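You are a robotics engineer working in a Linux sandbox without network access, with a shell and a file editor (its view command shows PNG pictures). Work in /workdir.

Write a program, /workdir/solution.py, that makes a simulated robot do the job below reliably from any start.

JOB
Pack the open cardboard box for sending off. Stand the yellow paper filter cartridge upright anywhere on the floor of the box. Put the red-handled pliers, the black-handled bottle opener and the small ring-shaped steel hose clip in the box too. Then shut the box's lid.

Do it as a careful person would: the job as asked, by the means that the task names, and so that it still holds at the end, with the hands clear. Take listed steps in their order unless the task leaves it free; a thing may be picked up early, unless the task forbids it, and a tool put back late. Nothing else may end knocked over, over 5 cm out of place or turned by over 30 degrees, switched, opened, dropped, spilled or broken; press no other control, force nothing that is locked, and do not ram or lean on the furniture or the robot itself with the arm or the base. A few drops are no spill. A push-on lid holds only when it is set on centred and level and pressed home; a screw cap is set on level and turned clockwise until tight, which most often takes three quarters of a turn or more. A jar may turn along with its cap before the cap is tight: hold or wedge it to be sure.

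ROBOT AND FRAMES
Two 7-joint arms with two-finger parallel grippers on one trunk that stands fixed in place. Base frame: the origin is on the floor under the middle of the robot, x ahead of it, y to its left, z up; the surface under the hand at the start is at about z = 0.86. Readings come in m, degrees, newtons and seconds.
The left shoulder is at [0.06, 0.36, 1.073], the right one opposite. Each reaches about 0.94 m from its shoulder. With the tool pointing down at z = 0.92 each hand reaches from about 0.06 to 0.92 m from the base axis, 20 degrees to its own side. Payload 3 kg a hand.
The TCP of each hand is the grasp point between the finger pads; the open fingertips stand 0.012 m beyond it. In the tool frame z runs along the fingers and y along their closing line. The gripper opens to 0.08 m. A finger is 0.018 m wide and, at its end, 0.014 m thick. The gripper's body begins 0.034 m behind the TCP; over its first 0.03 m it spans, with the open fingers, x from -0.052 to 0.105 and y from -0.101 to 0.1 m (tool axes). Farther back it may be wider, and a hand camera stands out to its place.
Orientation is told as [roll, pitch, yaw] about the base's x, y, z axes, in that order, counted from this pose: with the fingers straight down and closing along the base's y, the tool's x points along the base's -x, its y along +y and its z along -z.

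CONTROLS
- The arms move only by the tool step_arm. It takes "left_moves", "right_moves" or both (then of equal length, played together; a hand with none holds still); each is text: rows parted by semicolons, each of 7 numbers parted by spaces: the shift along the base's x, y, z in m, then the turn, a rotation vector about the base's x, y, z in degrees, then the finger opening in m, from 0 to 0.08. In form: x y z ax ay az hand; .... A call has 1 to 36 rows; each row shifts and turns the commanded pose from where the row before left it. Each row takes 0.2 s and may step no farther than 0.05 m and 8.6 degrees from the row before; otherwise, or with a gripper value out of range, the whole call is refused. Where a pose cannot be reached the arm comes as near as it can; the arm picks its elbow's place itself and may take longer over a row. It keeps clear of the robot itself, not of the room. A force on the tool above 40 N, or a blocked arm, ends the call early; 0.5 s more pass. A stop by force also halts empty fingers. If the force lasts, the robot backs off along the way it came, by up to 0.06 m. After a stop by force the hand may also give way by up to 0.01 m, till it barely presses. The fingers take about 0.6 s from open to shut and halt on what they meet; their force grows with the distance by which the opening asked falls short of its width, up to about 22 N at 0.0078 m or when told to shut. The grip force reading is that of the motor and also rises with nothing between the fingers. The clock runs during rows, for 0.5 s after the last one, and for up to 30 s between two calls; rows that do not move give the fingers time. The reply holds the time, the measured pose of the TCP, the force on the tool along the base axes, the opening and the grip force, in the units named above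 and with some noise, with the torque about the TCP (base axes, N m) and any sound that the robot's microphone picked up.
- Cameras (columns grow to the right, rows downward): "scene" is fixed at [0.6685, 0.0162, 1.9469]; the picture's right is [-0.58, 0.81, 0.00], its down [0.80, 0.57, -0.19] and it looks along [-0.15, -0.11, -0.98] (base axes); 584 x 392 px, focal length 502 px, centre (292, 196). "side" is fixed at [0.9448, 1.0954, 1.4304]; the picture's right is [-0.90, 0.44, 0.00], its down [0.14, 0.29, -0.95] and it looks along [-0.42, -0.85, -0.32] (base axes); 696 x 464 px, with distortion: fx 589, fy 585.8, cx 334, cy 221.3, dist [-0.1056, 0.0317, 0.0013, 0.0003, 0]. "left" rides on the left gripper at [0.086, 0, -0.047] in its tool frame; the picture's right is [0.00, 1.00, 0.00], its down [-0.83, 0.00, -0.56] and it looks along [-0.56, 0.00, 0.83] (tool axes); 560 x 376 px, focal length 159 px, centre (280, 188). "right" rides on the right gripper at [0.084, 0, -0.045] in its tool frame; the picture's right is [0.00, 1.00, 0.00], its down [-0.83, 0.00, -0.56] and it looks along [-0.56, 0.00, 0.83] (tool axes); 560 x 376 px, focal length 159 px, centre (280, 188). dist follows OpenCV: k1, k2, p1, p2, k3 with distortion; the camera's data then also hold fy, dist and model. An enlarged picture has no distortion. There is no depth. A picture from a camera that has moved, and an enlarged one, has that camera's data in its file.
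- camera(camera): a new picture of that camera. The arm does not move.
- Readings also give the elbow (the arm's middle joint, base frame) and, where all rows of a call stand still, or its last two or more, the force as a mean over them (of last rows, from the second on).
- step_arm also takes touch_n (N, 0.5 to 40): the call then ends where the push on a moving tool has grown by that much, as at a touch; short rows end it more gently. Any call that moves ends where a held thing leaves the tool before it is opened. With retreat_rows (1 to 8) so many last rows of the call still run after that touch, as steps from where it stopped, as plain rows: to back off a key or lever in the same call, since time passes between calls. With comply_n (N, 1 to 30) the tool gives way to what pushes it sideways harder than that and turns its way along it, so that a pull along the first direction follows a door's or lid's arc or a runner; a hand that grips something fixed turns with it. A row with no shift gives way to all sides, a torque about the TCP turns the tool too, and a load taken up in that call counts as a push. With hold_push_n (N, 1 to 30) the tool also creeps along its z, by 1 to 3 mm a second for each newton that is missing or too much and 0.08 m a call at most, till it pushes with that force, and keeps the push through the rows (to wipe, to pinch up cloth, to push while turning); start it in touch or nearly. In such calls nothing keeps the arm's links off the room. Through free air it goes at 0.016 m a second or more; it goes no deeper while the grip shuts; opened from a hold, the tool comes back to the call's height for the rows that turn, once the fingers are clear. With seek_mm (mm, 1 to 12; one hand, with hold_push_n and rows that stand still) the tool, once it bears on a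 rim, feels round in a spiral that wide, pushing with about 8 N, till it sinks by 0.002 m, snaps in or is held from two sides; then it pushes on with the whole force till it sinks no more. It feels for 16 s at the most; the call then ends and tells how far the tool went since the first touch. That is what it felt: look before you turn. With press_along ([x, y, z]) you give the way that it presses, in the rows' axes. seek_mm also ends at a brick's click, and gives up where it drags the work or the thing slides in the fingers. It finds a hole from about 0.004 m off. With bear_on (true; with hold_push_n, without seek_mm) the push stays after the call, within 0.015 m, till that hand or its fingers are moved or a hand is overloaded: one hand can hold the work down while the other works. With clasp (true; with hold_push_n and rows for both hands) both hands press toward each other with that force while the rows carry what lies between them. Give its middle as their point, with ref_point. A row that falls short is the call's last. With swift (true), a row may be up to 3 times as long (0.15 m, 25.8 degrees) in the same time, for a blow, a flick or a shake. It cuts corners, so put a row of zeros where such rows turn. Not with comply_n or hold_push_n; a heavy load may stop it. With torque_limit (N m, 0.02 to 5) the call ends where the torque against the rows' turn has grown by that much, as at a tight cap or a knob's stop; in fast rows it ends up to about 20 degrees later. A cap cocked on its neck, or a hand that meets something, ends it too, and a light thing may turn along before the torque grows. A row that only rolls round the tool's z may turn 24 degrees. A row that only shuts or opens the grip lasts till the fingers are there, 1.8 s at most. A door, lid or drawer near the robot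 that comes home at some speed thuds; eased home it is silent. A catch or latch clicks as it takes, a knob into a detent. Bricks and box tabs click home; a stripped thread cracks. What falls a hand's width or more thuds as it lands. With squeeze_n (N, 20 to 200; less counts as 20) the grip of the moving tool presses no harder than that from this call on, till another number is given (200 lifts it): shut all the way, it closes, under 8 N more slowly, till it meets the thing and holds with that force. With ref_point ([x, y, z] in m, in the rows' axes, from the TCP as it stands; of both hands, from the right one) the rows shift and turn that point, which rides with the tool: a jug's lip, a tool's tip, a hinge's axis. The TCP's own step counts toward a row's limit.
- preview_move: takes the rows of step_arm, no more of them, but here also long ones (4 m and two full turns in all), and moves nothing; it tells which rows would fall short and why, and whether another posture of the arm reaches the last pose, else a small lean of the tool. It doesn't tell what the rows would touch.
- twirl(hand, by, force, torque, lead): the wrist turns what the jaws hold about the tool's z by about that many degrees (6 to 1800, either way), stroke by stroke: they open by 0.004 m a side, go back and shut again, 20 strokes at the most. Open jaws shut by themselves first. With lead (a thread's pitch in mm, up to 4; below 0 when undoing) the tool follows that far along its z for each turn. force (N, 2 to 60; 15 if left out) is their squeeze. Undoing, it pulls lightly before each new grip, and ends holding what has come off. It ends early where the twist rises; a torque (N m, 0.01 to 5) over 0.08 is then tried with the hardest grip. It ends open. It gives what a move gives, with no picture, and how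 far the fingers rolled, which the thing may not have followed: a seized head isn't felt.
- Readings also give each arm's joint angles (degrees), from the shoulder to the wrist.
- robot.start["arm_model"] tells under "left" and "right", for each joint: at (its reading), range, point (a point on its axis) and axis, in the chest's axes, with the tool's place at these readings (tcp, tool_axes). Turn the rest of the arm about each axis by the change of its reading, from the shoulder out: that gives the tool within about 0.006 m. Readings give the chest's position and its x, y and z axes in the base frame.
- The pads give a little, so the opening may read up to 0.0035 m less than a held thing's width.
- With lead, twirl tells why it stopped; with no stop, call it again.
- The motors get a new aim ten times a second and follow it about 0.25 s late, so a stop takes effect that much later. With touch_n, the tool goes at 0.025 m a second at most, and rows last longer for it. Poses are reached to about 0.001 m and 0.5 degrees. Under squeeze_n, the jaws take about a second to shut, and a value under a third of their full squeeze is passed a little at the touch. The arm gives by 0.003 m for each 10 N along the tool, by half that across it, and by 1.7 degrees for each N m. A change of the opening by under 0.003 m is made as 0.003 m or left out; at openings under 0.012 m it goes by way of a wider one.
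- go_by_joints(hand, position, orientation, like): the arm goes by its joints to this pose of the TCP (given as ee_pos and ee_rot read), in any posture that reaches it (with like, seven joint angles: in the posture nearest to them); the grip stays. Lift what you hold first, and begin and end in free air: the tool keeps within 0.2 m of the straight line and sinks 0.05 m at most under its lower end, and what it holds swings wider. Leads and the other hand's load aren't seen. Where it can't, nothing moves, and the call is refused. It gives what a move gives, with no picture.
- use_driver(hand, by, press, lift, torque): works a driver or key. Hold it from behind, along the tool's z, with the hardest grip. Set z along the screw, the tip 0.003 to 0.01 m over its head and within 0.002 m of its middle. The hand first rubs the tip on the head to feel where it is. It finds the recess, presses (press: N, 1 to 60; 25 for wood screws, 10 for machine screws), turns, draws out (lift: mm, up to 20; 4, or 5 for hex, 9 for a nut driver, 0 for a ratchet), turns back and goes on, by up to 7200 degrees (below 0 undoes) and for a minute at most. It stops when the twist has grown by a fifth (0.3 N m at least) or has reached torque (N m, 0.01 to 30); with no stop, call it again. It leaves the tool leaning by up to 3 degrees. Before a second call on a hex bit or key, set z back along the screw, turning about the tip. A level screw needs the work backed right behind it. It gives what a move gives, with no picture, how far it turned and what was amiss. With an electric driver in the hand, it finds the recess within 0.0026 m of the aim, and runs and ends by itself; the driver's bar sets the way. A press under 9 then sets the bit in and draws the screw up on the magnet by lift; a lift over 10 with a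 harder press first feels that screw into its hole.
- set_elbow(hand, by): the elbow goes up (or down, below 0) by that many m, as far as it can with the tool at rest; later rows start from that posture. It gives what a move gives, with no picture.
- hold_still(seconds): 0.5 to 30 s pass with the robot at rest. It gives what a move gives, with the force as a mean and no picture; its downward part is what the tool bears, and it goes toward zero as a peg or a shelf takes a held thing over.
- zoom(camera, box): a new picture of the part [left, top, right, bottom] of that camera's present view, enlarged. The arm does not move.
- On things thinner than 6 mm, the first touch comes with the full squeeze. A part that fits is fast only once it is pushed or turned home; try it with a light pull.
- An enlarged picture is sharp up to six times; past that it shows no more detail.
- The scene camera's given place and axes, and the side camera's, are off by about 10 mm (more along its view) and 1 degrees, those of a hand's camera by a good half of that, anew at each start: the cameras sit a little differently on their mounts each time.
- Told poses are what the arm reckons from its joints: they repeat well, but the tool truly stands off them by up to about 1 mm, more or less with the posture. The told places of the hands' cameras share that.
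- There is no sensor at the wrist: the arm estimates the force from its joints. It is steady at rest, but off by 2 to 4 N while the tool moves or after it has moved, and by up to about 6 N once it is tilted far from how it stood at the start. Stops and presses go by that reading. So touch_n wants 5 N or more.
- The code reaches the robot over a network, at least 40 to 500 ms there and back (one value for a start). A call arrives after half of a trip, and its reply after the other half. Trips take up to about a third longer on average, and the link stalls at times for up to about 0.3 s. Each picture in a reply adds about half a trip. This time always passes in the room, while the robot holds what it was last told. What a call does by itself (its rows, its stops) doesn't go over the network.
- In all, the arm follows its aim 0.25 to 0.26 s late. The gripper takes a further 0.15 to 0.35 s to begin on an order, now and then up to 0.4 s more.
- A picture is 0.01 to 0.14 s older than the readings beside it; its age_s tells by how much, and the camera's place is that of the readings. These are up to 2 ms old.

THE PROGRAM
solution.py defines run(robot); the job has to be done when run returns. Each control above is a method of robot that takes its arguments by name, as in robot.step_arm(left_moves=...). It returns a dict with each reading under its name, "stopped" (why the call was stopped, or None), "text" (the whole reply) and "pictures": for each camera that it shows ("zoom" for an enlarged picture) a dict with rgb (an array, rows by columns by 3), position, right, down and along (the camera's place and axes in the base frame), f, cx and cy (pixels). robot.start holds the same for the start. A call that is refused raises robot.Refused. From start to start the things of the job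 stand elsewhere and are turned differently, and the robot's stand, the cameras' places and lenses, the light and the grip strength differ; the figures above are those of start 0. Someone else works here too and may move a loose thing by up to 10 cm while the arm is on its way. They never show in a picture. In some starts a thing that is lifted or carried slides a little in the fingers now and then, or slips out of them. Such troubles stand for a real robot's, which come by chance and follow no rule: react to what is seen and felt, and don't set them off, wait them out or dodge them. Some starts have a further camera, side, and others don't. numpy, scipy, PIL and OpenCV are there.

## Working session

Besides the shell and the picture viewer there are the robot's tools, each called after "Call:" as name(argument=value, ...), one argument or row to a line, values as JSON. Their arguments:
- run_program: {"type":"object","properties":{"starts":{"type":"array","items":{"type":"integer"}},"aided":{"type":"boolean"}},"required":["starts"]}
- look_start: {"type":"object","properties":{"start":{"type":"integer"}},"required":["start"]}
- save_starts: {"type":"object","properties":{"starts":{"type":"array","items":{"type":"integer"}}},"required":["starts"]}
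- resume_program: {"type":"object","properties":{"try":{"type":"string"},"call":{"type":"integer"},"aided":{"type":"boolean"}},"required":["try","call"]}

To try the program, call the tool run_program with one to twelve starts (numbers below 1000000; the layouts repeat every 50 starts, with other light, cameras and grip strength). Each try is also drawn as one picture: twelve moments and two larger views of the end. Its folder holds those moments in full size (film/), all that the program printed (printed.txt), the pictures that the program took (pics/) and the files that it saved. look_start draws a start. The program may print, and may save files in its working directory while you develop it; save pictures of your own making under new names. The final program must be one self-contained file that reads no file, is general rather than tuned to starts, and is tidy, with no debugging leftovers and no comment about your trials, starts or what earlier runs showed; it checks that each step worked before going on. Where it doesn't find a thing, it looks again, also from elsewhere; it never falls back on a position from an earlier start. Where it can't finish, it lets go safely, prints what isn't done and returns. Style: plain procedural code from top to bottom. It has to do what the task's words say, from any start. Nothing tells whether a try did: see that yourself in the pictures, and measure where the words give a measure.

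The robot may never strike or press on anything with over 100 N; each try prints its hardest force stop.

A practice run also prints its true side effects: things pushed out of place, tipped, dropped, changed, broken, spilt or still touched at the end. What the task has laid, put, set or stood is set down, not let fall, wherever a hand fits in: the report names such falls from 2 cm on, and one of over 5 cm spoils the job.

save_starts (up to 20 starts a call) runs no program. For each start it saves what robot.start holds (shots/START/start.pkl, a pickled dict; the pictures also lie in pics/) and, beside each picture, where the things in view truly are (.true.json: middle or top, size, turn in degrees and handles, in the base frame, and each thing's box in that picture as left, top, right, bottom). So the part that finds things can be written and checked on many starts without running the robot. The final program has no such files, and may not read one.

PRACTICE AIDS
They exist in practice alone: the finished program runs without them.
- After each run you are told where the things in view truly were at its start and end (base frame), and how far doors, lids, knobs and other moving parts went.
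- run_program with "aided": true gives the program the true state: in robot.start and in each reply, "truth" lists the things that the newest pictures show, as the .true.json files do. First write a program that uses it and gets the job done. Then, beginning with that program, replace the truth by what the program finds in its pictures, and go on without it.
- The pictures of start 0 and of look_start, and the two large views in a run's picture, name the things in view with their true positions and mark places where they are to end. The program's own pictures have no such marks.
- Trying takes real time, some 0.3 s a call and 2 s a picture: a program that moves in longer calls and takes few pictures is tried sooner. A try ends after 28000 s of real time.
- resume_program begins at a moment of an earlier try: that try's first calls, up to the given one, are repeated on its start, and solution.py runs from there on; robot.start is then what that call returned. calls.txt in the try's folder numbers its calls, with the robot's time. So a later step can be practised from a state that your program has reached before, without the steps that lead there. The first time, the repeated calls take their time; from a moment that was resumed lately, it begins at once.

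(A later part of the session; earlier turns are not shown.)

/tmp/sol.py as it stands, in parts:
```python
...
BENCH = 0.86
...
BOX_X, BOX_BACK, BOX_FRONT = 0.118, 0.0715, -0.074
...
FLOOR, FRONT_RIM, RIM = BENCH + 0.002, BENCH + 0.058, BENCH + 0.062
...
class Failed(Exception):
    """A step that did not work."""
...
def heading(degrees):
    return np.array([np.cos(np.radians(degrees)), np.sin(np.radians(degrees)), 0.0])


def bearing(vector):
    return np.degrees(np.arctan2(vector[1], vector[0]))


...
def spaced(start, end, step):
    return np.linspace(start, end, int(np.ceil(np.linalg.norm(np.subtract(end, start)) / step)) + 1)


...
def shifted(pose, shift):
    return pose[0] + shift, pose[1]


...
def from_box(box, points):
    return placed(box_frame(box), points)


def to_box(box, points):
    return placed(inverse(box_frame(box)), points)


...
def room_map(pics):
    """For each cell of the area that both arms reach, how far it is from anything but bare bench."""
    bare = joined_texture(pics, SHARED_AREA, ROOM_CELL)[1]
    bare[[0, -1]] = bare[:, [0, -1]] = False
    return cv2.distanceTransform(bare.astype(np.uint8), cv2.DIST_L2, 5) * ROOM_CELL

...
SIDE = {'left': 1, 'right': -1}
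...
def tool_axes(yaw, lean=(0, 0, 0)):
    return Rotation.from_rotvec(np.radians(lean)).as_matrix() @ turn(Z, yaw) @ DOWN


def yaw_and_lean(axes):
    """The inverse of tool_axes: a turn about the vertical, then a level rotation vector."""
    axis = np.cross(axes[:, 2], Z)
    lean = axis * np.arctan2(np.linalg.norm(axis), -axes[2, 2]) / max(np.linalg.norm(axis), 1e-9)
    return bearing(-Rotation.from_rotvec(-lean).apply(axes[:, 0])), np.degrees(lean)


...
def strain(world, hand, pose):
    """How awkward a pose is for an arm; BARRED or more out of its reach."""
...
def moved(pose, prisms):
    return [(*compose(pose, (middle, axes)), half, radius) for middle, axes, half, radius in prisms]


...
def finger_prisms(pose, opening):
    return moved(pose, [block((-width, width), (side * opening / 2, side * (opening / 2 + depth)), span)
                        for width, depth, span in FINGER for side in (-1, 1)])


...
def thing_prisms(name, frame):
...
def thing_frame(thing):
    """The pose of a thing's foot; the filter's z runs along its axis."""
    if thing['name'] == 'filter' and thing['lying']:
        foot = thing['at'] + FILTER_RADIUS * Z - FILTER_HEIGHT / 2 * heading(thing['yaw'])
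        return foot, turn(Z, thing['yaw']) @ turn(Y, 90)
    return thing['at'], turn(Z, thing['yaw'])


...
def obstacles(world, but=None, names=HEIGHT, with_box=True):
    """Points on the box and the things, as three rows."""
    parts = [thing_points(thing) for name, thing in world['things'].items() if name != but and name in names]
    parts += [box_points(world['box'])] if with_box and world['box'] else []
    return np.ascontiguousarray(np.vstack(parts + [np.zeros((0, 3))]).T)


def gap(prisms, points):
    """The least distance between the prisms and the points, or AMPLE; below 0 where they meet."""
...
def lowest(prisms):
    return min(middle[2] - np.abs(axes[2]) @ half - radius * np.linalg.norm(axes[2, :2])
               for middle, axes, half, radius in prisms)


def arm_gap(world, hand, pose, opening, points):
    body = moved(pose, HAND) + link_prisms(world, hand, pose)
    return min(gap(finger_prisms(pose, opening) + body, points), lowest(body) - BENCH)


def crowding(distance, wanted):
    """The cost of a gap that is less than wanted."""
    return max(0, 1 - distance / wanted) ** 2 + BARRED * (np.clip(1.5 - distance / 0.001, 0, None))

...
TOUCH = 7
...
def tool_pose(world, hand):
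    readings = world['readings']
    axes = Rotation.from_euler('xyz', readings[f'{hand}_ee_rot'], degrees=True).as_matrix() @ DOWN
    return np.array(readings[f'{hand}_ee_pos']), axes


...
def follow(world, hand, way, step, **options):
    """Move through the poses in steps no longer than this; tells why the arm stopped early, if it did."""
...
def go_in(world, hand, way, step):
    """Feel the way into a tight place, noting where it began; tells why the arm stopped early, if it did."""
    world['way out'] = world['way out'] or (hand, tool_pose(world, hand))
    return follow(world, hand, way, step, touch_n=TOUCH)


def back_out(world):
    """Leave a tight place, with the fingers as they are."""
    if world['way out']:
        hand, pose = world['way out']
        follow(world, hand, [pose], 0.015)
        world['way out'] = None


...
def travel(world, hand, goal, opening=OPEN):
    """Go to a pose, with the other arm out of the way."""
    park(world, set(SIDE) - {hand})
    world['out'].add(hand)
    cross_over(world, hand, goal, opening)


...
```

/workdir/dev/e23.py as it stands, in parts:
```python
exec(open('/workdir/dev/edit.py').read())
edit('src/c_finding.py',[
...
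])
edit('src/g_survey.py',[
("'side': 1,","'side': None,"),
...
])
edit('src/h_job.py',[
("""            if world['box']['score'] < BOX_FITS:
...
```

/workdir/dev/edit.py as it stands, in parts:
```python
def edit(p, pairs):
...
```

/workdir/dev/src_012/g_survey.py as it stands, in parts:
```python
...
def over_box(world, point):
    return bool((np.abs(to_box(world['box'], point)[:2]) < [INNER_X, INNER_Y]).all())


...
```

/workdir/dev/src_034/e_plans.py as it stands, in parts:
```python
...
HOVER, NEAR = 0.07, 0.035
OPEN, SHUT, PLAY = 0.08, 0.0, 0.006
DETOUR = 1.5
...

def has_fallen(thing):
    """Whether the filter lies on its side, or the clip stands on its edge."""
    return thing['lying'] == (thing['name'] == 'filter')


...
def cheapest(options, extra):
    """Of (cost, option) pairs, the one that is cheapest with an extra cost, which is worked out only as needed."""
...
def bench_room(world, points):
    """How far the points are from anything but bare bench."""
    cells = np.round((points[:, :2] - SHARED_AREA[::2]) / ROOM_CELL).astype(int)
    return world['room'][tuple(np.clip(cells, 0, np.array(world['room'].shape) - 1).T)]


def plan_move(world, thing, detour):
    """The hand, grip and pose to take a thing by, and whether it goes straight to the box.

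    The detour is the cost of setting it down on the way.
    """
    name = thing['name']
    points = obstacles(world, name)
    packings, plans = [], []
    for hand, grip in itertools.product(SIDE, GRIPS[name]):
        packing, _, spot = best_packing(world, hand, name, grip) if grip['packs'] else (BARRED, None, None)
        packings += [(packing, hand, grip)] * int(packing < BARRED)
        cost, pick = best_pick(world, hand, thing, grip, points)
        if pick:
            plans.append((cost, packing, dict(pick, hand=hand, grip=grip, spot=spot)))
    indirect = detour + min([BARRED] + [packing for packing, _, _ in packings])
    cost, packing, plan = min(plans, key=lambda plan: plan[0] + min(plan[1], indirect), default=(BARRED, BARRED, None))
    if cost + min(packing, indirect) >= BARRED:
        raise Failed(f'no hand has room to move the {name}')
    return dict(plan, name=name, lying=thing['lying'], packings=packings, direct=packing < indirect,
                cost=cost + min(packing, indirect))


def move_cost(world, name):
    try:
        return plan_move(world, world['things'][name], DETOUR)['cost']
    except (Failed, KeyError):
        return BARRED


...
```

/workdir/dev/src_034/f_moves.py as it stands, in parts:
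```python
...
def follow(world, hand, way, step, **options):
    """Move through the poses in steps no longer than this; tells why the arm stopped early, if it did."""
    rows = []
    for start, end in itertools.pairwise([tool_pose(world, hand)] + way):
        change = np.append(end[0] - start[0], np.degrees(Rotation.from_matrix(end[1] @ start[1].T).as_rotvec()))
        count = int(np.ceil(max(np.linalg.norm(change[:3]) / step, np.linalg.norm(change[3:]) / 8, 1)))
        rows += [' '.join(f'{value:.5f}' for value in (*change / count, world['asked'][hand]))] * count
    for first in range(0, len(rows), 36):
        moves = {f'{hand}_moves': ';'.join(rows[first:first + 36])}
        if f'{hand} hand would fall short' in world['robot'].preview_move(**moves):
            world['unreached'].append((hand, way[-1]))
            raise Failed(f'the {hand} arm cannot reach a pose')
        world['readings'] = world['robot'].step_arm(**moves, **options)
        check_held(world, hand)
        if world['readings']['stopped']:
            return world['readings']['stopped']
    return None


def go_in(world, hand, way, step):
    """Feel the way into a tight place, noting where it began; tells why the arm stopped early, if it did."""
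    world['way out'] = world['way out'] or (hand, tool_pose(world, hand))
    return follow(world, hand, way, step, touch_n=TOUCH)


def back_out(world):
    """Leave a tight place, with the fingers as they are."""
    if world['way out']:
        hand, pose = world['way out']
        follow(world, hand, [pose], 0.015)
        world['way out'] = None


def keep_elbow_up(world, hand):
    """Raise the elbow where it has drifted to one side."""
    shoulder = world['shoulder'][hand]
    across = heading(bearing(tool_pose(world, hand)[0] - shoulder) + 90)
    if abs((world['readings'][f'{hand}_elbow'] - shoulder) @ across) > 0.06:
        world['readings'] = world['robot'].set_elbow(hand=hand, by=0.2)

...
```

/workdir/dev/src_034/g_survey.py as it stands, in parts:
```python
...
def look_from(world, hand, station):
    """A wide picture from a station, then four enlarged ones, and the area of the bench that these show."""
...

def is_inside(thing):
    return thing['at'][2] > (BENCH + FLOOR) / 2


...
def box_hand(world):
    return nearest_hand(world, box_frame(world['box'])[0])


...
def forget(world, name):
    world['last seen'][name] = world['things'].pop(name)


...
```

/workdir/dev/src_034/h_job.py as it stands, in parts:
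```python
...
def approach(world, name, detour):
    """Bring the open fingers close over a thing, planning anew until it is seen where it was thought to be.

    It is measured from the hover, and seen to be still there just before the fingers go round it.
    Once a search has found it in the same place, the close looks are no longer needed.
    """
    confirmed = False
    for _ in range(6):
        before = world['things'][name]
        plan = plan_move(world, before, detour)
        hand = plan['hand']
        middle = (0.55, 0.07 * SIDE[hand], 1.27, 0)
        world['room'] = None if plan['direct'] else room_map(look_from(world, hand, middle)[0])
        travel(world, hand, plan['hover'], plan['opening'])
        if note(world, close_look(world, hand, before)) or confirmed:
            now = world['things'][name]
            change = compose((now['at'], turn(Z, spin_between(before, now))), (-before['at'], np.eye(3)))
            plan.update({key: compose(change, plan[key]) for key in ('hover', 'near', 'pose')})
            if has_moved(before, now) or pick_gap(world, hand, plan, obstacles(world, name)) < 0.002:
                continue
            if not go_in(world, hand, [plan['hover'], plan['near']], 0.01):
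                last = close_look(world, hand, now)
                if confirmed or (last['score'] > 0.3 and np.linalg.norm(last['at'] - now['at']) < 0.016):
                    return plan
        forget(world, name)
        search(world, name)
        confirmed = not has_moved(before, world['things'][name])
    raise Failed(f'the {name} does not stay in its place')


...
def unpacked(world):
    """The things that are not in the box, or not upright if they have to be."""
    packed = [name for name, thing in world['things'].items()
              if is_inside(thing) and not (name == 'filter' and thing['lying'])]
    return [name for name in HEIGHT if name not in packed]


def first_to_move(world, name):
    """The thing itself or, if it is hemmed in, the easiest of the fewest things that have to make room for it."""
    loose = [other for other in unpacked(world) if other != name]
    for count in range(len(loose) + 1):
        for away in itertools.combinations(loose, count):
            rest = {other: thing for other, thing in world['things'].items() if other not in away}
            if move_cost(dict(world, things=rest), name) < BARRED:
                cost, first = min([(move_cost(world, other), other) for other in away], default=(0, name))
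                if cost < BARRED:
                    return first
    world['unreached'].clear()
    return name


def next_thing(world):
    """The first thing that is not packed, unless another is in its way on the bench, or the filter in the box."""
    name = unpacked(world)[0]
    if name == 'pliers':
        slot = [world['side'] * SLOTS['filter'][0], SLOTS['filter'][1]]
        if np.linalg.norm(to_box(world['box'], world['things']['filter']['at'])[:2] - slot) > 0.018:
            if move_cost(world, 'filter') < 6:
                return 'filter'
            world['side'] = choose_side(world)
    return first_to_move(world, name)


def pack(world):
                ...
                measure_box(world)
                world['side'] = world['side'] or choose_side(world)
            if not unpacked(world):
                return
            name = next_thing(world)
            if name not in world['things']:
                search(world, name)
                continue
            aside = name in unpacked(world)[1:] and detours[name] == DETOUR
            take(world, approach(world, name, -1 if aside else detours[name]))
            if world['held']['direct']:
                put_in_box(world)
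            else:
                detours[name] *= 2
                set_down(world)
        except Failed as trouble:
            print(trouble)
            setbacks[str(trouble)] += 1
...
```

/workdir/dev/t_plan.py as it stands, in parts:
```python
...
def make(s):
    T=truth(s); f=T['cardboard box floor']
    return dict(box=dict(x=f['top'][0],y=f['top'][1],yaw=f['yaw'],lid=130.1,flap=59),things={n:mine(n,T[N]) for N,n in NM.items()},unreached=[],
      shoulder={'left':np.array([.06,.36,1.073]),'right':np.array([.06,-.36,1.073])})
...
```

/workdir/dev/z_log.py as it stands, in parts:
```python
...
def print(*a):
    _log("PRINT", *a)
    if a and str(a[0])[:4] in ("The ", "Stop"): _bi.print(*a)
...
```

Call:
run_program(
  starts=[202,207,212,217,222,227,232,237,242,247],
)

```text
start 202: the program ran to its end; ended at 479 s after 231 calls; force stops 0; side effects: bottle opener was dropped, not set down; bottle opener was let fall 10 cm into its place; picture: runs/034_start202/film.png
truly, at the start (base frame, m): new filter element middle [0.479, 0.069, 0.885], turned 36.0 degrees; cardboard box top [0.576, -0.176, 0.862], turned 94.0 degrees; pliers middle [0.496, 0.298, 0.868], turned -138.0 degrees; bottle opener middle [0.66, 0.134, 0.872], turned 137.0 degrees; hose clip middle [0.668, 0.023, 0.866], turned 94.0 degrees; cardboard box lid middle [0.46, -0.185, 0.977], turned to 130.1 degrees (shut 0.0, open 170.0); cardboard box tuck flap middle [0.422, -0.19, 1.048], turned to 59.0 degrees (shut 0.0, open 100.0); cardboard box middle [0.576, -0.176, 0.891], turned 94.0 degrees; cardboard box front flap middle [0.649, -0.17, 0.89], turned to 0.0 degrees (shut 0.0, open 88.0)
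truly, at the end (base frame, m): new filter element middle [0.557, -0.24, 0.887], turned -25.0 degrees; cardboard box top [0.576, -0.176, 0.862], turned 95.0 degrees; pliers middle [0.577, -0.178, 0.87], turned -53.0 degrees; bottle opener middle [0.527, -0.035, 0.872], turned -165.0 degrees; hose clip middle [0.668, 0.023, 0.866], turned 94.0 degrees; cardboard box lid middle [0.46, -0.185, 0.977], turned to 130.4 degrees (shut 0.0, open 170.0); cardboard box tuck flap middle [0.421, -0.19, 1.047], turned to 59.0 degrees (shut 0.0, open 100.0)
truly, parts that move: cardboard box lid turns from 0 (shut) to 170 (open) degrees: 130.1 at the start, 130.1 to 130.4 on the way, 130.4 at the end; cardboard box tuck flap turns from 0 (shut) to 100 (open) degrees: 59 at the start, 59 to 59 on the way, 59 at the end; cardboard box front flap turns from 0 (shut) to 88 (open) degrees: 0 at the start, 0 to 0 on the way, 0 at the end; breaker bar head turns from 0 (shut) to 90 (open) degrees: -0 at the start, -0 to -0 on the way, -0 at the end; ratchet drive square turns from 0 (shut) to 360 (open) degrees: -0 at the start, -0 to -0 on the way, -0 at the end; ratchet reversing dial turns from -25 (shut) to 25 (open) degrees: 25 at the start, 25 to 25 on the way, 25 at the end; bit ratchet drive socket turns from 0 (shut) to 360 (open) degrees: 0 at the start, 0 to 0 on the way, 0 at the end
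the filter slipped out of the fingers
the opener slipped out of the fingers
no hand has room to move the opener
no hand has room to move the opener
no hand has room to move the opener
no hand has room to move the opener
no hand has room to move the opener
no hand has room to move the opener
no hand has room to move the opener
Stopped: no hand has room to move the opener. Not packed: opener, clip. The lid is not shut.

start 207: the program ran to its end; ended at 503 s after 292 calls; force stops 0; side effects: pliers was let fall 2 cm into its place; picture: runs/034_start207/film.png
truly, at the start (base frame, m): new filter element middle [0.546, 0.138, 0.885], turned -108.0 degrees; cardboard box top [0.597, -0.27, 0.862], turned -4.0 degrees; pliers middle [0.49, 0.357, 0.868], turned 108.0 degrees; bottle opener middle [0.592, 0.383, 0.872], turned 84.0 degrees; hose clip middle [0.657, 0.187, 0.866], turned 105.0 degrees; cardboard box lid middle [0.605, -0.154, 0.977], turned to 130.1 degrees (shut 0.0, open 170.0); cardboard box tuck flap middle [0.607, -0.115, 1.048], turned to 59.0 degrees (shut 0.0, open 100.0); cardboard box middle [0.597, -0.27, 0.891], turned -4.0 degrees; breaker bar head middle [0.776, 0.211, 0.866], turned to -0.0 degrees (shut 0.0, open 90.0); cardboard box front flap middle [0.592, -0.343, 0.89], turned to 0.0 degrees (shut 0.0, open 88.0); long extension bar middle [0.785, 0.154, 0.866], turned -174.0 degrees; breaker bar middle [0.775, 0.146, 0.867], turned 89.0 degrees; medium extension bar middle [0.795, 0.175, 0.866], turned 163.0 degrees; parts tray middle [0.75, 0.435, 0.87], turned -94.0 degrees; 13 mm socket middle [0.82, 0.22, 0.873], turned -82.0 degrees; ratchet middle [0.804, 0.169, 0.871], turned -89.0 degrees
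truly, at the end (base frame, m): new filter element middle [0.54, -0.245, 0.887], turned -118.0 degrees; cardboard box top [0.597, -0.27, 0.862], turned -4.0 degrees; pliers middle [0.595, -0.274, 0.87], turned -151.0 degrees; bottle opener middle [0.635, -0.304, 0.876], turned -162.0 degrees; hose clip middle [0.622, -0.254, 0.881], turned -153.0 degrees; cardboard box lid middle [0.597, -0.268, 0.924], turned to -0.0 degrees (shut 0.0, open 170.0)
truly, parts that move: cardboard box lid turns from 0 (shut) to 170 (open) degrees: 130.1 at the start, -0 to 130.3 on the way, -0 at the end; cardboard box tuck flap turns from 0 (shut) to 100 (open) degrees: 59 at the start, 59 to 100 on the way, 100 at the end; breaker bar head turns from 0 (shut) to 90 (open) degrees: -0 at the start, -0 to -0 on the way, -0 at the end; cardboard box front flap turns from 0 (shut) to 88 (open) degrees: 0 at the start, 0 to 0 on the way, -0 at the end; ratchet drive square turns from 0 (shut) to 360 (open) degrees: -0 at the start, -0 to -0 on the way, -0 at the end; bit ratchet drive socket turns from 0 (shut) to 360 (open) degrees: 0 at the start, 0 to 0 on the way, 0 at the end
The box is packed and shut.

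start 212: the program ran to its end; ended at 761 s after 439 calls; force stops 0; side effects: pliers was let fall 2 cm into its place; picture: runs/034_start212/film.png
truly, at the start (base frame, m): new filter element middle [0.447, 0.176, 0.885], turned 180.0 degrees; cardboard box top [0.628, -0.067, 0.862], turned 89.0 degrees; pliers middle [0.503, 0.406, 0.868], turned -103.0 degrees; bottle opener middle [0.632, 0.132, 0.872], turned -48.0 degrees; hose clip middle [0.484, -0.005, 0.866], turned 138.0 degrees; cardboard box lid middle [0.512, -0.066, 0.977], turned to 130.1 degrees (shut 0.0, open 170.0); cardboard box tuck flap middle [0.473, -0.067, 1.048], turned to 59.0 degrees (shut 0.0, open 100.0); cardboard box front flap middle [0.701, -0.068, 0.89], turned to 0.0 degrees (shut 0.0, open 88.0); cardboard box middle [0.628, -0.067, 0.891], turned 89.0 degrees; bit ratchet middle [0.839, -0.085, 0.867], turned -6.0 degrees; 13 mm socket middle [0.82, 0.22, 0.873], turned -82.0 degrees; long extension bar middle [0.785, 0.154, 0.866], turned -174.0 degrees; medium extension bar middle [0.795, 0.175, 0.866], turned 163.0 degrees; 12 mm socket middle [0.821, 0.202, 0.873], turned -65.0 degrees; parts tray middle [0.75, 0.435, 0.87], turned -94.0 degrees; breaker bar middle [0.775, 0.146, 0.867], turned 89.0 degrees
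truly, at the end (base frame, m): new filter element middle [0.608, -0.004, 0.887], turned -66.0 degrees; cardboard box top [0.628, -0.067, 0.862], turned 89.0 degrees; pliers middle [0.643, -0.073, 0.87], turned 59.0 degrees; bottle opener middle [0.66, -0.102, 0.875], turned 68.0 degrees; hose clip middle [0.619, -0.102, 0.883], turned -52.0 degrees; cardboard box lid middle [0.626, -0.067, 0.924], turned to -0.0 degrees (shut 0.0, open 170.0)
truly, parts that move: cardboard box lid turns from 0 (shut) to 170 (open) degrees: 130.1 at the start, -0 to 130.1 on the way, -0 at the end; cardboard box tuck flap turns from 0 (shut) to 100 (open) degrees: 59 at the start, 59 to 100 on the way, 100 at the end; cardboard box front flap turns from 0 (shut) to 88 (open) degrees: 0 at the start, 0 to 0 on the way, 0 at the end; ratchet drive square turns from 0 (shut) to 360 (open) degrees: -0 at the start, -0 to -0 on the way, -0 at the end; breaker bar head turns from 0 (shut) to 90 (open) degrees: -0 at the start, -0 to -0 on the way, -0 at the end; bit ratchet drive socket turns from 0 (shut) to 360 (open) degrees: 0 at the start, 0 to 0 on the way, 0 at the end
the filter slipped out of the fingers
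the filter slipped out of the fingers
the filter slipped out of the fingers
the filter slipped out of the fingers
The box is packed and shut.

start 217: the program ran to its end; ended at 631 s after 316 calls; force stops 0; side effects: pliers was let fall 2 cm into its place; picture: runs/034_start217/film.png
truly, at the start (base frame, m): new filter element middle [0.431, 0.099, 0.885], turned 133.0 degrees; cardboard box top [0.502, -0.289, 0.862], turned 56.0 degrees; pliers middle [0.446, 0.235, 0.868], turned 75.0 degrees; bottle opener middle [0.626, 0.249, 0.872], turned 173.0 degrees; hose clip middle [0.635, 0.046, 0.866], turned 120.0 degrees; cardboard box lid middle [0.406, -0.223, 0.977], turned to 130.1 degrees (shut 0.0, open 170.0); cardboard box tuck flap middle [0.373, -0.203, 1.048], turned to 59.0 degrees (shut 0.0, open 100.0); cardboard box front flap middle [0.562, -0.33, 0.89], turned to 0.0 degrees (shut 0.0, open 88.0); cardboard box middle [0.502, -0.289, 0.891], turned 56.0 degrees; breaker bar middle [0.725, 0.096, 0.867], turned 89.0 degrees; breaker bar head middle [0.726, 0.162, 0.866], turned to -0.0 degrees (shut 0.0, open 90.0); long extension bar middle [0.735, 0.104, 0.866], turned -174.0 degrees; medium extension bar middle [0.745, 0.125, 0.866], turned 163.0 degrees; ratchet middle [0.754, 0.12, 0.871], turned -89.0 degrees
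truly, at the end (base frame, m): new filter element middle [0.448, -0.327, 0.887], turned 36.0 degrees; cardboard box top [0.502, -0.289, 0.862], turned 56.0 degrees; pliers middle [0.504, -0.29, 0.87], turned -94.0 degrees; bottle opener middle [0.551, -0.27, 0.876], turned -105.0 degrees; hose clip middle [0.503, -0.255, 0.877], turned 61.0 degrees; cardboard box lid middle [0.501, -0.288, 0.924], turned to -0.0 degrees (shut 0.0, open 170.0); cardboard box tuck flap middle [0.554, -0.327, 0.905], turned to 100.0 degrees (shut 0.0, open 100.0)
truly, parts that move: cardboard box lid turns from 0 (shut) to 170 (open) degrees: 130.1 at the start, -0 to 130.5 on the way, -0 at the end; cardboard box tuck flap turns from 0 (shut) to 100 (open) degrees: 59 at the start, 59 to 100 on the way, 100 at the end; cardboard box front flap turns from 0 (shut) to 88 (open) degrees: 0 at the start, 0 to 0 on the way, 0 at the end; breaker bar head turns from 0 (shut) to 90 (open) degrees: -0 at the start, -0 to -0 on the way, -0 at the end; ratchet reversing dial turns from -25 (shut) to 25 (open) degrees: 25 at the start, 25 to 25 on the way, 25 at the end; ratchet drive square turns from 0 (shut) to 360 (open) degrees: -0 at the start, -0 to -0 on the way, -0 at the end; bit ratchet drive socket turns from 0 (shut) to 360 (open) degrees: 0 at the start, 0 to 0 on the way, 0 at the end
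the pliers slipped out of the fingers
the opener slipped out of the fingers
the clip slipped out of the fingers
The box is packed and shut.

start 222: the program ran to its end; ended at 442 s after 264 calls; force stops 0; side effects: none; picture: runs/034_start222/film.png
truly, at the start (base frame, m): new filter element middle [0.674, 0.208, 0.885], turned 47.0 degrees; cardboard box top [0.568, -0.282, 0.862], turned 75.0 degrees; pliers middle [0.56, 0.098, 0.868], turned 180.0 degrees; bottle opener middle [0.61, 0.352, 0.872], turned 45.0 degrees; hose clip middle [0.674, -0.012, 0.866], turned 50.0 degrees; cardboard box lid middle [0.456, -0.252, 0.977], turned to 130.1 degrees (shut 0.0, open 170.0); cardboard box tuck flap middle [0.418, -0.243, 1.048], turned to 59.0 degrees (shut 0.0, open 100.0); cardboard box middle [0.568, -0.282, 0.891], turned 75.0 degrees; cardboard box front flap middle [0.639, -0.301, 0.89], turned to 0.0 degrees (shut 0.0, open 88.0)
truly, at the end (base frame, m): new filter element middle [0.529, -0.336, 0.887], turned -139.0 degrees; cardboard box top [0.568, -0.282, 0.862], turned 75.0 degrees; pliers middle [0.57, -0.283, 0.87], turned -73.0 degrees; bottle opener middle [0.605, -0.249, 0.876], turned -81.0 degrees; hose clip middle [0.557, -0.25, 0.88], turned -105.0 degrees; cardboard box lid middle [0.566, -0.281, 0.924], turned to -0.0 degrees (shut 0.0, open 170.0)
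truly, parts that move: cardboard box lid turns from 0 (shut) to 170 (open) degrees: 130.1 at the start, -0 to 130.3 on the way, -0 at the end; cardboard box tuck flap turns from 0 (shut) to 100 (open) degrees: 59 at the start, 59 to 100 on the way, 100 at the end; cardboard box front flap turns from 0 (shut) to 88 (open) degrees: 0 at the start, 0 to 0 on the way, 0 at the end; breaker bar head turns from 0 (shut) to 90 (open) degrees: -0 at the start, -0 to -0 on the way, -0 at the end; ratchet drive square turns from 0 (shut) to 360 (open) degrees: -0 at the start, -0 to -0 on the way, -0 at the end; bit ratchet drive socket turns from 0 (shut) to 360 (open) degrees: 0 at the start, 0 to 0 on the way, 0 at the end
The box is packed and shut.

start 227: the program ran to its end; ended at 510 s after 306 calls; force stops 0; side effects: none; picture: runs/034_start227/film.png
truly, at the start (base frame, m): new filter element middle [0.433, -0.064, 0.885], turned 82.0 degrees; cardboard box top [0.533, -0.344, 0.862], turned 6.0 degrees; pliers middle [0.592, 0.135, 0.868], turned 178.0 degrees; bottle opener middle [0.579, 0.277, 0.872], turned -100.0 degrees; hose clip middle [0.476, 0.025, 0.866], turned 141.0 degrees; cardboard box lid middle [0.522, -0.228, 0.977], turned to 130.1 degrees (shut 0.0, open 170.0); cardboard box tuck flap middle [0.516, -0.19, 1.048], turned to 59.0 degrees (shut 0.0, open 100.0); cardboard box middle [0.533, -0.344, 0.891], turned 6.0 degrees; cardboard box front flap middle [0.54, -0.417, 0.89], turned to 0.0 degrees (shut 0.0, open 88.0); breaker bar middle [0.725, 0.096, 0.867], turned 89.0 degrees; long extension bar middle [0.735, 0.104, 0.866], turned -174.0 degrees; ratchet reversing dial middle [0.761, 0.074, 0.875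], turned to 25.0 degrees (shut -25.0, open 25.0); short extension bar middle [0.743, 0.043, 0.867], turned 4.0 degrees; breaker bar head middle [0.726, 0.161, 0.866], turned to -0.0 degrees (shut 0.0, open 90.0); ratchet middle [0.754, 0.119, 0.871], turned -89.0 degrees; medium extension bar middle [0.745, 0.125, 0.866], turned 163.0 degrees
truly, at the end (base frame, m): new filter element middle [0.469, -0.326, 0.887], turned -51.0 degrees; cardboard box top [0.534, -0.344, 0.862], turned 6.0 degrees; pliers middle [0.533, -0.345, 0.87], turned -142.0 degrees; bottle opener middle [0.575, -0.369, 0.876], turned -152.0 degrees; hose clip middle [0.555, -0.323, 0.878], turned -149.0 degrees; cardboard box lid middle [0.533, -0.342, 0.924], turned to -0.0 degrees (shut 0.0, open 170.0); cardboard box tuck flap middle [0.538, -0.408, 0.905], turned to 100.0 degrees (shut 0.0, open 100.0); cardboard box front flap middle [0.541, -0.417, 0.89], turned to -0.0 degrees (shut 0.0, open 88.0); cardboard box middle [0.534, -0.344, 0.891], turned 6.0 degrees
truly, parts that move: cardboard box lid turns from 0 (shut) to 170 (open) degrees: 130.1 at the start, -0 to 130.2 on the way, -0 at the end; cardboard box tuck flap turns from 0 (shut) to 100 (open) degrees: 59 at the start, 59 to 100 on the way, 100 at the end; cardboard box front flap turns from 0 (shut) to 88 (open) degrees: 0 at the start, 0 to 0 on the way, -0 at the end; ratchet reversing dial turns from -25 (shut) to 25 (open) degrees: 25 at the start, 25 to 25 on the way, 25 at the end; breaker bar head turns from 0 (shut) to 90 (open) degrees: -0 at the start, -0 to -0 on the way, -0 at the end; ratchet drive square turns from 0 (shut) to 360 (open) degrees: -0 at the start, -0 to -0 on the way, -0 at the end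; bit ratchet drive socket turns from 0 (shut) to 360 (open) degrees: 0 at the start, 0 to 0 on the way, 0 at the end
the filter slipped out of the fingers
the opener slipped out of the fingers
the clip slipped out of the fingers
The box is packed and shut.

start 232: the program ran to its end; ended at 459 s after 229 calls; force stops 0; side effects: none; picture: runs/034_start232/film.png
truly, at the start (base frame, m): new filter element middle [0.631, 0.081, 0.885], turned -177.0 degrees; cardboard box top [0.642, -0.294, 0.862], turned -2.0 degrees; pliers middle [0.443, 0.0, 0.868], turned 58.0 degrees; bottle opener middle [0.555, 0.195, 0.872], turned -129.0 degrees; hose clip middle [0.584, -0.073, 0.866], turned 169.0 degrees; cardboard box lid middle [0.647, -0.178, 0.977], turned to 130.1 degrees (shut 0.0, open 170.0); cardboard box tuck flap middle [0.646, -0.139, 1.048], turned to 59.0 degrees (shut 0.0, open 100.0); cardboard box front flap middle [0.639, -0.367, 0.89], turned to 0.0 degrees (shut 0.0, open 88.0); cardboard box middle [0.642, -0.294, 0.891], turned -2.0 degrees
truly, at the end (base frame, m): new filter element middle [0.703, -0.279, 0.887], turned -173.0 degrees; cardboard box top [0.642, -0.295, 0.862], turned -2.0 degrees; pliers middle [0.641, -0.314, 0.87], turned -30.0 degrees; bottle opener middle [0.6, -0.327, 0.876], turned -22.0 degrees; hose clip middle [0.612, -0.3, 0.879], turned -36.0 degrees; cardboard box lid middle [0.642, -0.293, 0.924], turned to -0.0 degrees (shut 0.0, open 170.0)
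truly, parts that move: cardboard box lid turns from 0 (shut) to 170 (open) degrees: 130.1 at the start, -0 to 130.2 on the way, -0 at the end; cardboard box tuck flap turns from 0 (shut) to 100 (open) degrees: 59 at the start, 59 to 100 on the way, 100 at the end; cardboard box front flap turns from 0 (shut) to 88 (open) degrees: 0 at the start, 0 to 0 on the way, -0 at the end; ratchet reversing dial turns from -25 (shut) to 25 (open) degrees: 25 at the start, 25 to 25 on the way, 25 at the end; ratchet drive square turns from 0 (shut) to 360 (open) degrees: -0 at the start, -0 to -0 on the way, -0 at the end; breaker bar head turns from 0 (shut) to 90 (open) degrees: -0 at the start, -0 to -0 on the way, -0 at the end; bit ratchet drive socket turns from 0 (shut) to 360 (open) degrees: 0 at the start, 0 to 0 on the way, 0 at the end
The box is packed and shut.

start 237: the program ran to its end; ended at 469 s after 257 calls; force stops 0; side effects: pliers was let fall 2 cm into its place; picture: runs/034_start237/film.png
truly, at the start (base frame, m): new filter element middle [0.601, 0.258, 0.885], turned 60.0 degrees; cardboard box top [0.742, -0.184, 0.862], turned 92.0 degrees; pliers middle [0.622, 0.429, 0.868], turned 99.0 degrees; bottle opener middle [0.565, 0.101, 0.872], turned -136.0 degrees; hose clip middle [0.536, -0.03, 0.866], turned 144.0 degrees; cardboard box lid middle [0.626, -0.189, 0.977], turned to 130.1 degrees (shut 0.0, open 170.0); cardboard box tuck flap middle [0.587, -0.192, 1.048], turned to 59.0 degrees (shut 0.0, open 100.0); cardboard box middle [0.742, -0.184, 0.891], turned 92.0 degrees; cardboard box front flap middle [0.815, -0.181, 0.89], turned to 0.0 degrees (shut 0.0, open 88.0); parts tray middle [0.8, 0.385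, 0.87], turned -94.0 degrees; 13 mm socket middle [0.87, 0.17, 0.873], turned -82.0 degrees; long extension bar middle [0.835, 0.104, 0.866], turned -174.0 degrees; 12 mm socket middle [0.871, 0.152, 0.873], turned -65.0 degrees; medium extension bar middle [0.845, 0.125, 0.866], turned 163.0 degrees; ratchet middle [0.854, 0.119, 0.871], turned -89.0 degrees; 11 mm socket middle [0.871, 0.136, 0.873], turned -55.0 degrees
truly, at the end (base frame, m): new filter element middle [0.726, -0.248, 0.887], turned -119.0 degrees; cardboard box top [0.742, -0.184, 0.862], turned 92.0 degrees; pliers middle [0.746, -0.19, 0.87], turned -56.0 degrees; bottle opener middle [0.768, -0.138, 0.876], turned -66.0 degrees; hose clip middle [0.74, -0.162, 0.881], turned 24.0 degrees; cardboard box lid middle [0.74, -0.184, 0.924], turned to -0.0 degrees (shut 0.0, open 170.0)
truly, parts that move: cardboard box lid turns from 0 (shut) to 170 (open) degrees: 130.1 at the start, -0 to 130.4 on the way, -0 at the end; cardboard box tuck flap turns from 0 (shut) to 100 (open) degrees: 59 at the start, 59 to 100 on the way, 100 at the end; cardboard box front flap turns from 0 (shut) to 88 (open) degrees: 0 at the start, 0 to 0 on the way, -0 at the end; breaker bar head turns from 0 (shut) to 90 (open) degrees: -0 at the start, -0 to -0 on the way, -0 at the end; ratchet drive square turns from 0 (shut) to 360 (open) degrees: -0 at the start, -0 to -0 on the way, -0 at the end; bit ratchet drive socket turns from 0 (shut) to 360 (open) degrees: 0 at the start, 0 to 0 on the way, 0 at the end
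The box is packed and shut.

start 242: the program ran to its end; ended at 399 s after 231 calls; force stops 0; side effects: none; picture: runs/034_start242/film.png
truly, at the start (base frame, m): new filter element middle [0.451, -0.061, 0.885], turned -10.0 degrees; cardboard box top [0.472, -0.323, 0.862], turned -103.0 degrees; pliers middle [0.505, 0.388, 0.868], turned 69.0 degrees; bottle opener middle [0.418, 0.18, 0.872], turned 71.0 degrees; hose clip middle [0.605, 0.05, 0.866], turned 115.0 degrees; cardboard box lid middle [0.585, -0.35, 0.977], turned to 130.1 degrees (shut 0.0, open 170.0); cardboard box tuck flap middle [0.623, -0.357, 1.048], turned to 59.0 degrees (shut 0.0, open 100.0); cardboard box front flap middle [0.401, -0.306, 0.89], turned to 0.0 degrees (shut 0.0, open 88.0); cardboard box middle [0.472, -0.323, 0.891], turned -103.0 degrees
truly, at the end (base frame, m): new filter element middle [0.479, -0.386, 0.887], turned -107.0 degrees; pliers middle [0.459, -0.314, 0.87], turned -136.0 degrees; bottle opener middle [0.45, -0.281, 0.876], turned -127.0 degrees; hose clip middle [0.497, -0.304, 0.881], turned 50.0 degrees; cardboard box lid middle [0.474, -0.324, 0.924], turned to -0.0 degrees (shut 0.0, open 170.0); cardboard box tuck flap middle [0.41, -0.307, 0.905], turned to 100.0 degrees (shut 0.0, open 100.0); cardboard box front flap middle [0.401, -0.306, 0.89], turned to -0.0 degrees (shut 0.0, open 88.0); cardboard box middle [0.472, -0.323, 0.891], turned -103.0 degrees
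truly, parts that move: cardboard box lid turns from 0 (shut) to 170 (open) degrees: 130.1 at the start, -0 to 130.2 on the way, -0 at the end; cardboard box tuck flap turns from 0 (shut) to 100 (open) degrees: 59 at the start, 59 to 100 on the way, 100 at the end; cardboard box front flap turns from 0 (shut) to 88 (open) degrees: 0 at the start, 0 to 0 on the way, -0 at the end; ratchet reversing dial turns from -25 (shut) to 25 (open) degrees: 25 at the start, 25 to 25 on the way, 25 at the end; ratchet drive square turns from 0 (shut) to 360 (open) degrees: -0 at the start, -0 to -0 on the way, -0 at the end; breaker bar head turns from 0 (shut) to 90 (open) degrees: -0 at the start, -0 to -0 on the way, -0 at the end; bit ratchet drive socket turns from 0 (shut) to 360 (open) degrees: 0 at the start, 0 to 0 on the way, 0 at the end
The box is packed and shut.

start 247: the program ran to its end; ended at 426 s after 256 calls; force stops 0; side effects: none; picture: runs/034_start247/film.png
truly, at the start (base frame, m): new filter element middle [0.703, 0.086, 0.885], turned -88.0 degrees; cardboard box top [0.662, -0.203, 0.862], turned 71.0 degrees; pliers middle [0.559, 0.44, 0.868], turned 101.0 degrees; bottle opener middle [0.558, 0.199, 0.872], turned -9.0 degrees; hose clip middle [0.609, 0.063, 0.866], turned 140.0 degrees; cardboard box lid middle [0.552, -0.166, 0.977], turned to 130.1 degrees (shut 0.0, open 170.0); cardboard box tuck flap middle [0.515, -0.155, 1.048], turned to 59.0 degrees (shut 0.0, open 100.0); cardboard box middle [0.662, -0.203, 0.891], turned 71.0 degrees; cardboard box front flap middle [0.731, -0.226, 0.89], turned to 0.0 degrees (shut 0.0, open 88.0)
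truly, at the end (base frame, m): new filter element middle [0.624, -0.254, 0.887], turned 131.0 degrees; cardboard box top [0.662, -0.203, 0.862], turned 71.0 degrees; pliers middle [0.663, -0.205, 0.87], turned -78.0 degrees; bottle opener middle [0.702, -0.175, 0.876], turned -86.0 degrees; hose clip middle [0.659, -0.174, 0.882], turned -7.0 degrees; cardboard box lid middle [0.66, -0.202, 0.924], turned to -0.0 degrees (shut 0.0, open 170.0)
truly, parts that move: cardboard box lid turns from 0 (shut) to 170 (open) degrees: 130.1 at the start, -0 to 130.2 on the way, -0 at the end; cardboard box tuck flap turns from 0 (shut) to 100 (open) degrees: 59 at the start, 59 to 100 on the way, 100 at the end; cardboard box front flap turns from 0 (shut) to 88 (open) degrees: 0 at the start, 0 to 0 on the way, 0 at the end; breaker bar head turns from 0 (shut) to 90 (open) degrees: -0 at the start, -0 to -0 on the way, -0 at the end; ratchet drive square turns from 0 (shut) to 360 (open) degrees: -0 at the start, -0 to -0 on the way, -0 at the end; bit ratchet drive socket turns from 0 (shut) to 360 (open) degrees: 0 at the start, 0 to 0 on the way, 0 at the end
The box is packed and shut.
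```

View /workdir/runs/034_start202/film.png

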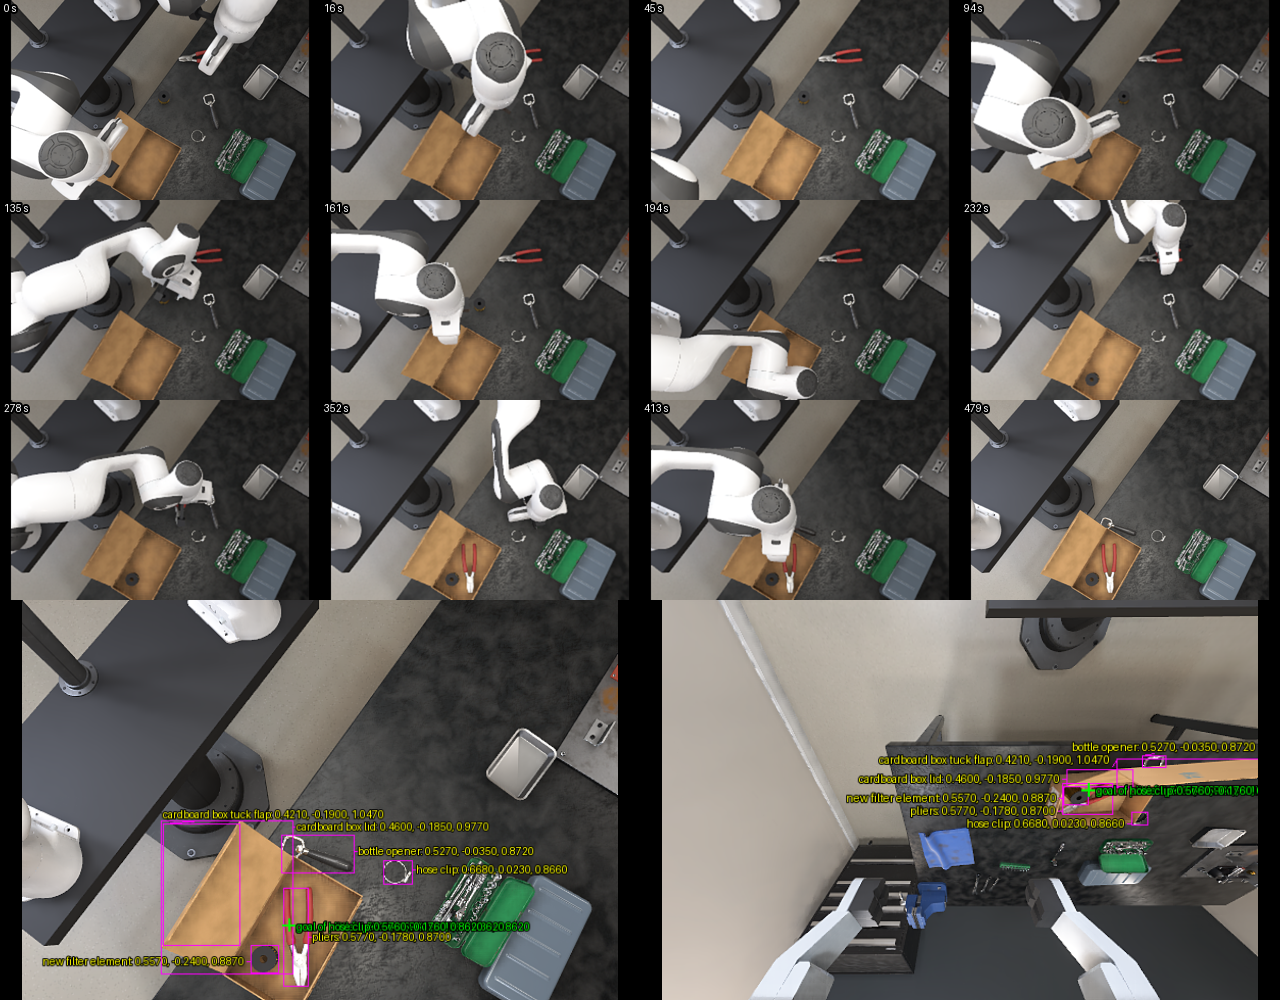

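```bash
cd /workdir && grep -n "SHARED_AREA\|ROOM_CELL" src/*.py | head; grep -n "def joined_texture" -A22 src/b_pictures.py; tail -32 runs/034_start202/calls.txt | tr '\n' ';'
```

```text
src/c_finding.py:405:SHARED_AREA, ROOM_CELL = (0.38, 0.8, -0.26, 0.4), 0.0015
src/c_finding.py:410:    bare = joined_texture(pics, SHARED_AREA, ROOM_CELL)[1]
src/c_finding.py:412:    return cv2.distanceTransform(bare.astype(np.uint8), cv2.DIST_L2, 5) * ROOM_CELL
src/e_plans.py:181:    cells = np.round((points[:, :2] - SHARED_AREA[::2]) / ROOM_CELL).astype(int)
90:def joined_texture(pics, area, cell):
91-    pattern, bare = 0, np.False_
92-    for pic in pics:
93-        part, seen = bench_texture(pic, area, cell)
94-        pattern, bare = np.where(seen | ~bare, part, pattern), bare | seen
95-    return pattern.astype(np.float32), bare
96-
97-
98-def bench_matches(first, second, area, reach):
99-    """Pairs of pixels that show the same spots of the bench in two views.
100-
101-    A view is a list of pictures from one place; the pixels are those of its first picture.
102-    """
103-    cell, half = 0.0015, 16
104-    a, bare_a = joined_texture(first, area, cell)
105-    b, bare_b = joined_texture(second, area, cell)
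106-    wide = half + int(reach / cell)
107-    pairs = []
108-    for i, j in lattice(np.arange(wide, a.shape[0] - wide, half), np.arange(wide, a.shape[1] - wide, half)):
109-        patch = np.s_[i - half:i + half + 1, j - half:j + half + 1]
110-        if not (bare_a[patch].all() and bare_b[patch].all()):
111-            continue
112-        fit = cv2.matchTemplate(b[i - wide:i + wide + 1, j - wide:j + wide + 1], a[patch], cv2.TM_CCOEFF_NORMED)
200 401.0 s step_arm;201 401.5 s preview_move;202 403.4 s step_arm;203 404.7 s preview_move;204 408.1 s step_arm;205 408.6 s preview_move;206 411.2 s step_arm;207 411.6 s zoom;208 412.8 s preview_move;209 414.8 s step_arm;210 415.3 s zoom;211 417.1 s preview_move;212 420.0 s step_arm;213 420.5 s zoom;214 422.3 s preview_move;215 426.7 s step_arm;216 427.2 s preview_move;217 430.5 s step_arm;218 431.0 s camera;219 431.6 s zoom;220 432.3 s zoom;221 433.0 s zoom;222 433.7 s zoom;223 435.4 s preview_move;224 439.1 s step_arm;225 439.6 s camera;226 440.3 s zoom;227 440.9 s zoom;228 441.6 s zoom;229 442.3 s zoom;230 473.0 s preview_move;231 478.7 s step_arm;
```

Call:
save_starts(
  starts=[202],
)

```text
shots/202: start.pkl, pics/000_scene.true.json, pics/000_right.true.json, pics/000_left.true.json, pics/000_side.true.json
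```

```bash
cd /workdir && cat > /tmp/ed.py <<'E'
exec(open('/workdir/dev/edit.py').read())
edit('src/e_plans.py',[
("""def plan_move(world, thing, detour):""",'''def best_rake(world, thing, spot):
    """The hand, its pose and the shift for raking a thing away from the box with shut, leaning fingers."""
    name, box, points = thing['name'], world['box'], obstacles(world, thing['name'])
    wall = from_box(box, np.clip(to_box(box, thing['at']), [-BOX_X, BOX_FRONT, 0], [BOX_X, BOX_BACK, BENCH]))
    options = []
    for swing in range(-75, 76, 15):
        yaw = bearing(thing['at'] - wall) + swing
        shift = RAKE * heading(yaw)
        end = dict(thing, at=thing['at'] + shift)
        room = bench_room(world, np.array([end['at']]))[0]
        if room < 0.02 or gap(thing_prisms(name, thing_frame(end)), points) < 0.005:
            continue
        edge = thing['at'] + spot[0] * heading(thing['yaw']) - spot[1] * heading(yaw) + 0.003 * Z
        for hand, flip, lean in itertools.product(SIDE, (0, 180), (15, 28, 42)):
            axes = tool_axes(yaw + flip, lean * heading(yaw + 90))
            pose = edge - axes @ [0.009 if flip else -0.009, 0, 0.012], axes
            cost = max(strain(world, hand, shifted(pose, step)) for step in (0, shift, HOVER * Z, shift + HOVER * Z))
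            options.append((cost + (swing / 60) ** 2 + lean / 100 + crowding(room, 0.06), (hand, pose, shift)))

    def extra(option):
        hand, pose, shift = option
        steps = np.vstack([spaced(0 * Z, 0.1 * Z, 0.02), spaced(shift / 3, shift, 0.025)])
        return crowding(min(arm_gap(world, hand, shifted(pose, step), SHUT, points) for step in steps), 0.008)

    return cheapest(options, extra)[1]


def plan_move(world, thing, detour):'''),
("""def has_fallen(thing):""","""# Where the fingertips come down to rake a thing: so far along it and so far behind it, in the order of trying.
RAKE_SPOTS = {'filter': [(0, 0.008)], 'pliers': [(-0.035, 0), (-0.06, -0.005)],
              'opener': [(-0.013, 0.009), (0.05, 0)], 'clip': [(0, 0)]}
RAKE = 0.08


def has_fallen(thing):""")])
edit('src/h_job.py',[
("""    world['unreached'].clear()
    return name


def next_thing(world):
    \"\"\"The first thing that is not packed, unless another is in its way on the bench, or the filter in the box.\"\"\"
""","""    return None


def rake(world, name, attempt):
    \"\"\"Draw a thing that lies too close to the box for any grip out into the open.\"\"\"
    thing, spots = world['things'][name], RAKE_SPOTS[name]
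    if is_inside(thing) or not over_box(world['box'], thing['at'], -0.13):
        return
    measure_room(world, box_hand(world))
    plan = best_rake(world, thing, spots[attempt % len(spots)])
    if plan:
        hand, pose, shift = plan
        travel(world, hand, shifted(pose, HOVER * Z), SHUT)
        forget(world, name)
        go_in(world, hand, [pose], 0.005)
        follow(world, hand, [shifted(tool_pose(world, hand), shift)], 0.005, touch_n=2 * TOUCH)
        world['way out'] = hand, shifted(tool_pose(world, hand), HOVER * Z)
        back_out(world)


def next_thing(world):
    \"\"\"The first thing that is not packed; before the pliers, the filter if it stands in their way and can be moved.\"\"\"
"""),
("    return first_to_move(world, name)\n","    return name\n"),
("""            aside = name in unpacked(world)[1:] and detours[name] == DETOUR
""","""            first, complaint = first_to_move(world, name), f'no hand has room to move the {name}'
            if not first:
                if not world['unreached']:
                    rake(world, name, setbacks[complaint])
                world['unreached'].clear()
                raise Failed(complaint)
            aside = first != name and detours[first] == DETOUR
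            name = first
"""),
("""        middle = (0.55, 0.07 * SIDE[hand], 1.27, 0)
        world['room'] = None if plan['direct'] else room_map(look_from(world, hand, middle)[0])
""","""        world['room'] = None if plan['direct'] else free_bench(world, hand)
"""),
("    measure_room(world, box_hand(world))\n","    world['room'] = free_bench(world, box_hand(world))\n")])
edit('src/g_survey.py',[("def is_inside(thing):",'''def free_bench(world, hand):
    """A map of the room on the bench, from a look over its middle."""
    return room_map(look_from(world, hand, (0.55, 0.07 * SIDE[hand], 1.27, 0))[0])


def is_inside(thing):''')])
E
python3 /tmp/ed.py && dev/build.sh && cat > dev/t_rake.py <<'E'
exec(open('/workdir/dev/t_plan.py').read().split("if __name__")[0])
for f in sorted(glob.glob('/workdir/src/[f-h]_*.py')): exec(open(f).read())
W=make(202); W['side']=-1; W['box']['yaw']=94.5
W['things']['filter']['at']=np.array([.557,-.24,FLOOR]); W['things']['pliers'].update(at=np.array([.577,-.178,FLOOR]),yaw=-53)
W['things']['opener'].update(at=np.array([.527,-.035,BENCH]),yaw=-165); room(W)
print(to_box(W['box'],W['things']['opener']['at']))
for spot in RAKE_SPOTS['opener']:
    t=time.time(); p=best_rake(W,W['things']['opener'],spot)
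    if not p: print('none'); continue
    h,pose,shift=p; print(h,pose[0],yaw_and_lean(pose[1]),shift,'gap',arm_gap(W,h,pose,0,obstacles(W,'opener')),lowest(finger_prisms(pose,0))-BENCH,time.time()-t)
    o=dict(W['things']['opener']); 
    for k in (.5,.75,1):
        V=dict(W,things=dict(W['things'],opener=dict(o,at=o['at']+k*shift))); print(k,move_cost(V,'opener'))
E
python3 dev/t_rake.py
```

```text
1921 solution.py
[0.144 0.038 0.86 ]
right [ 0.54  -0.039  0.878] (np.float64(94.49999999999976), array([-41.871,  -3.295,   0.   ])) [-0.006  0.08   0.   ] gap 0.007089248914381842 0.0030000000000000027 0.33834028244018555
0.5 100.0
0.75 100.0
1 3.520516195895674
none
```

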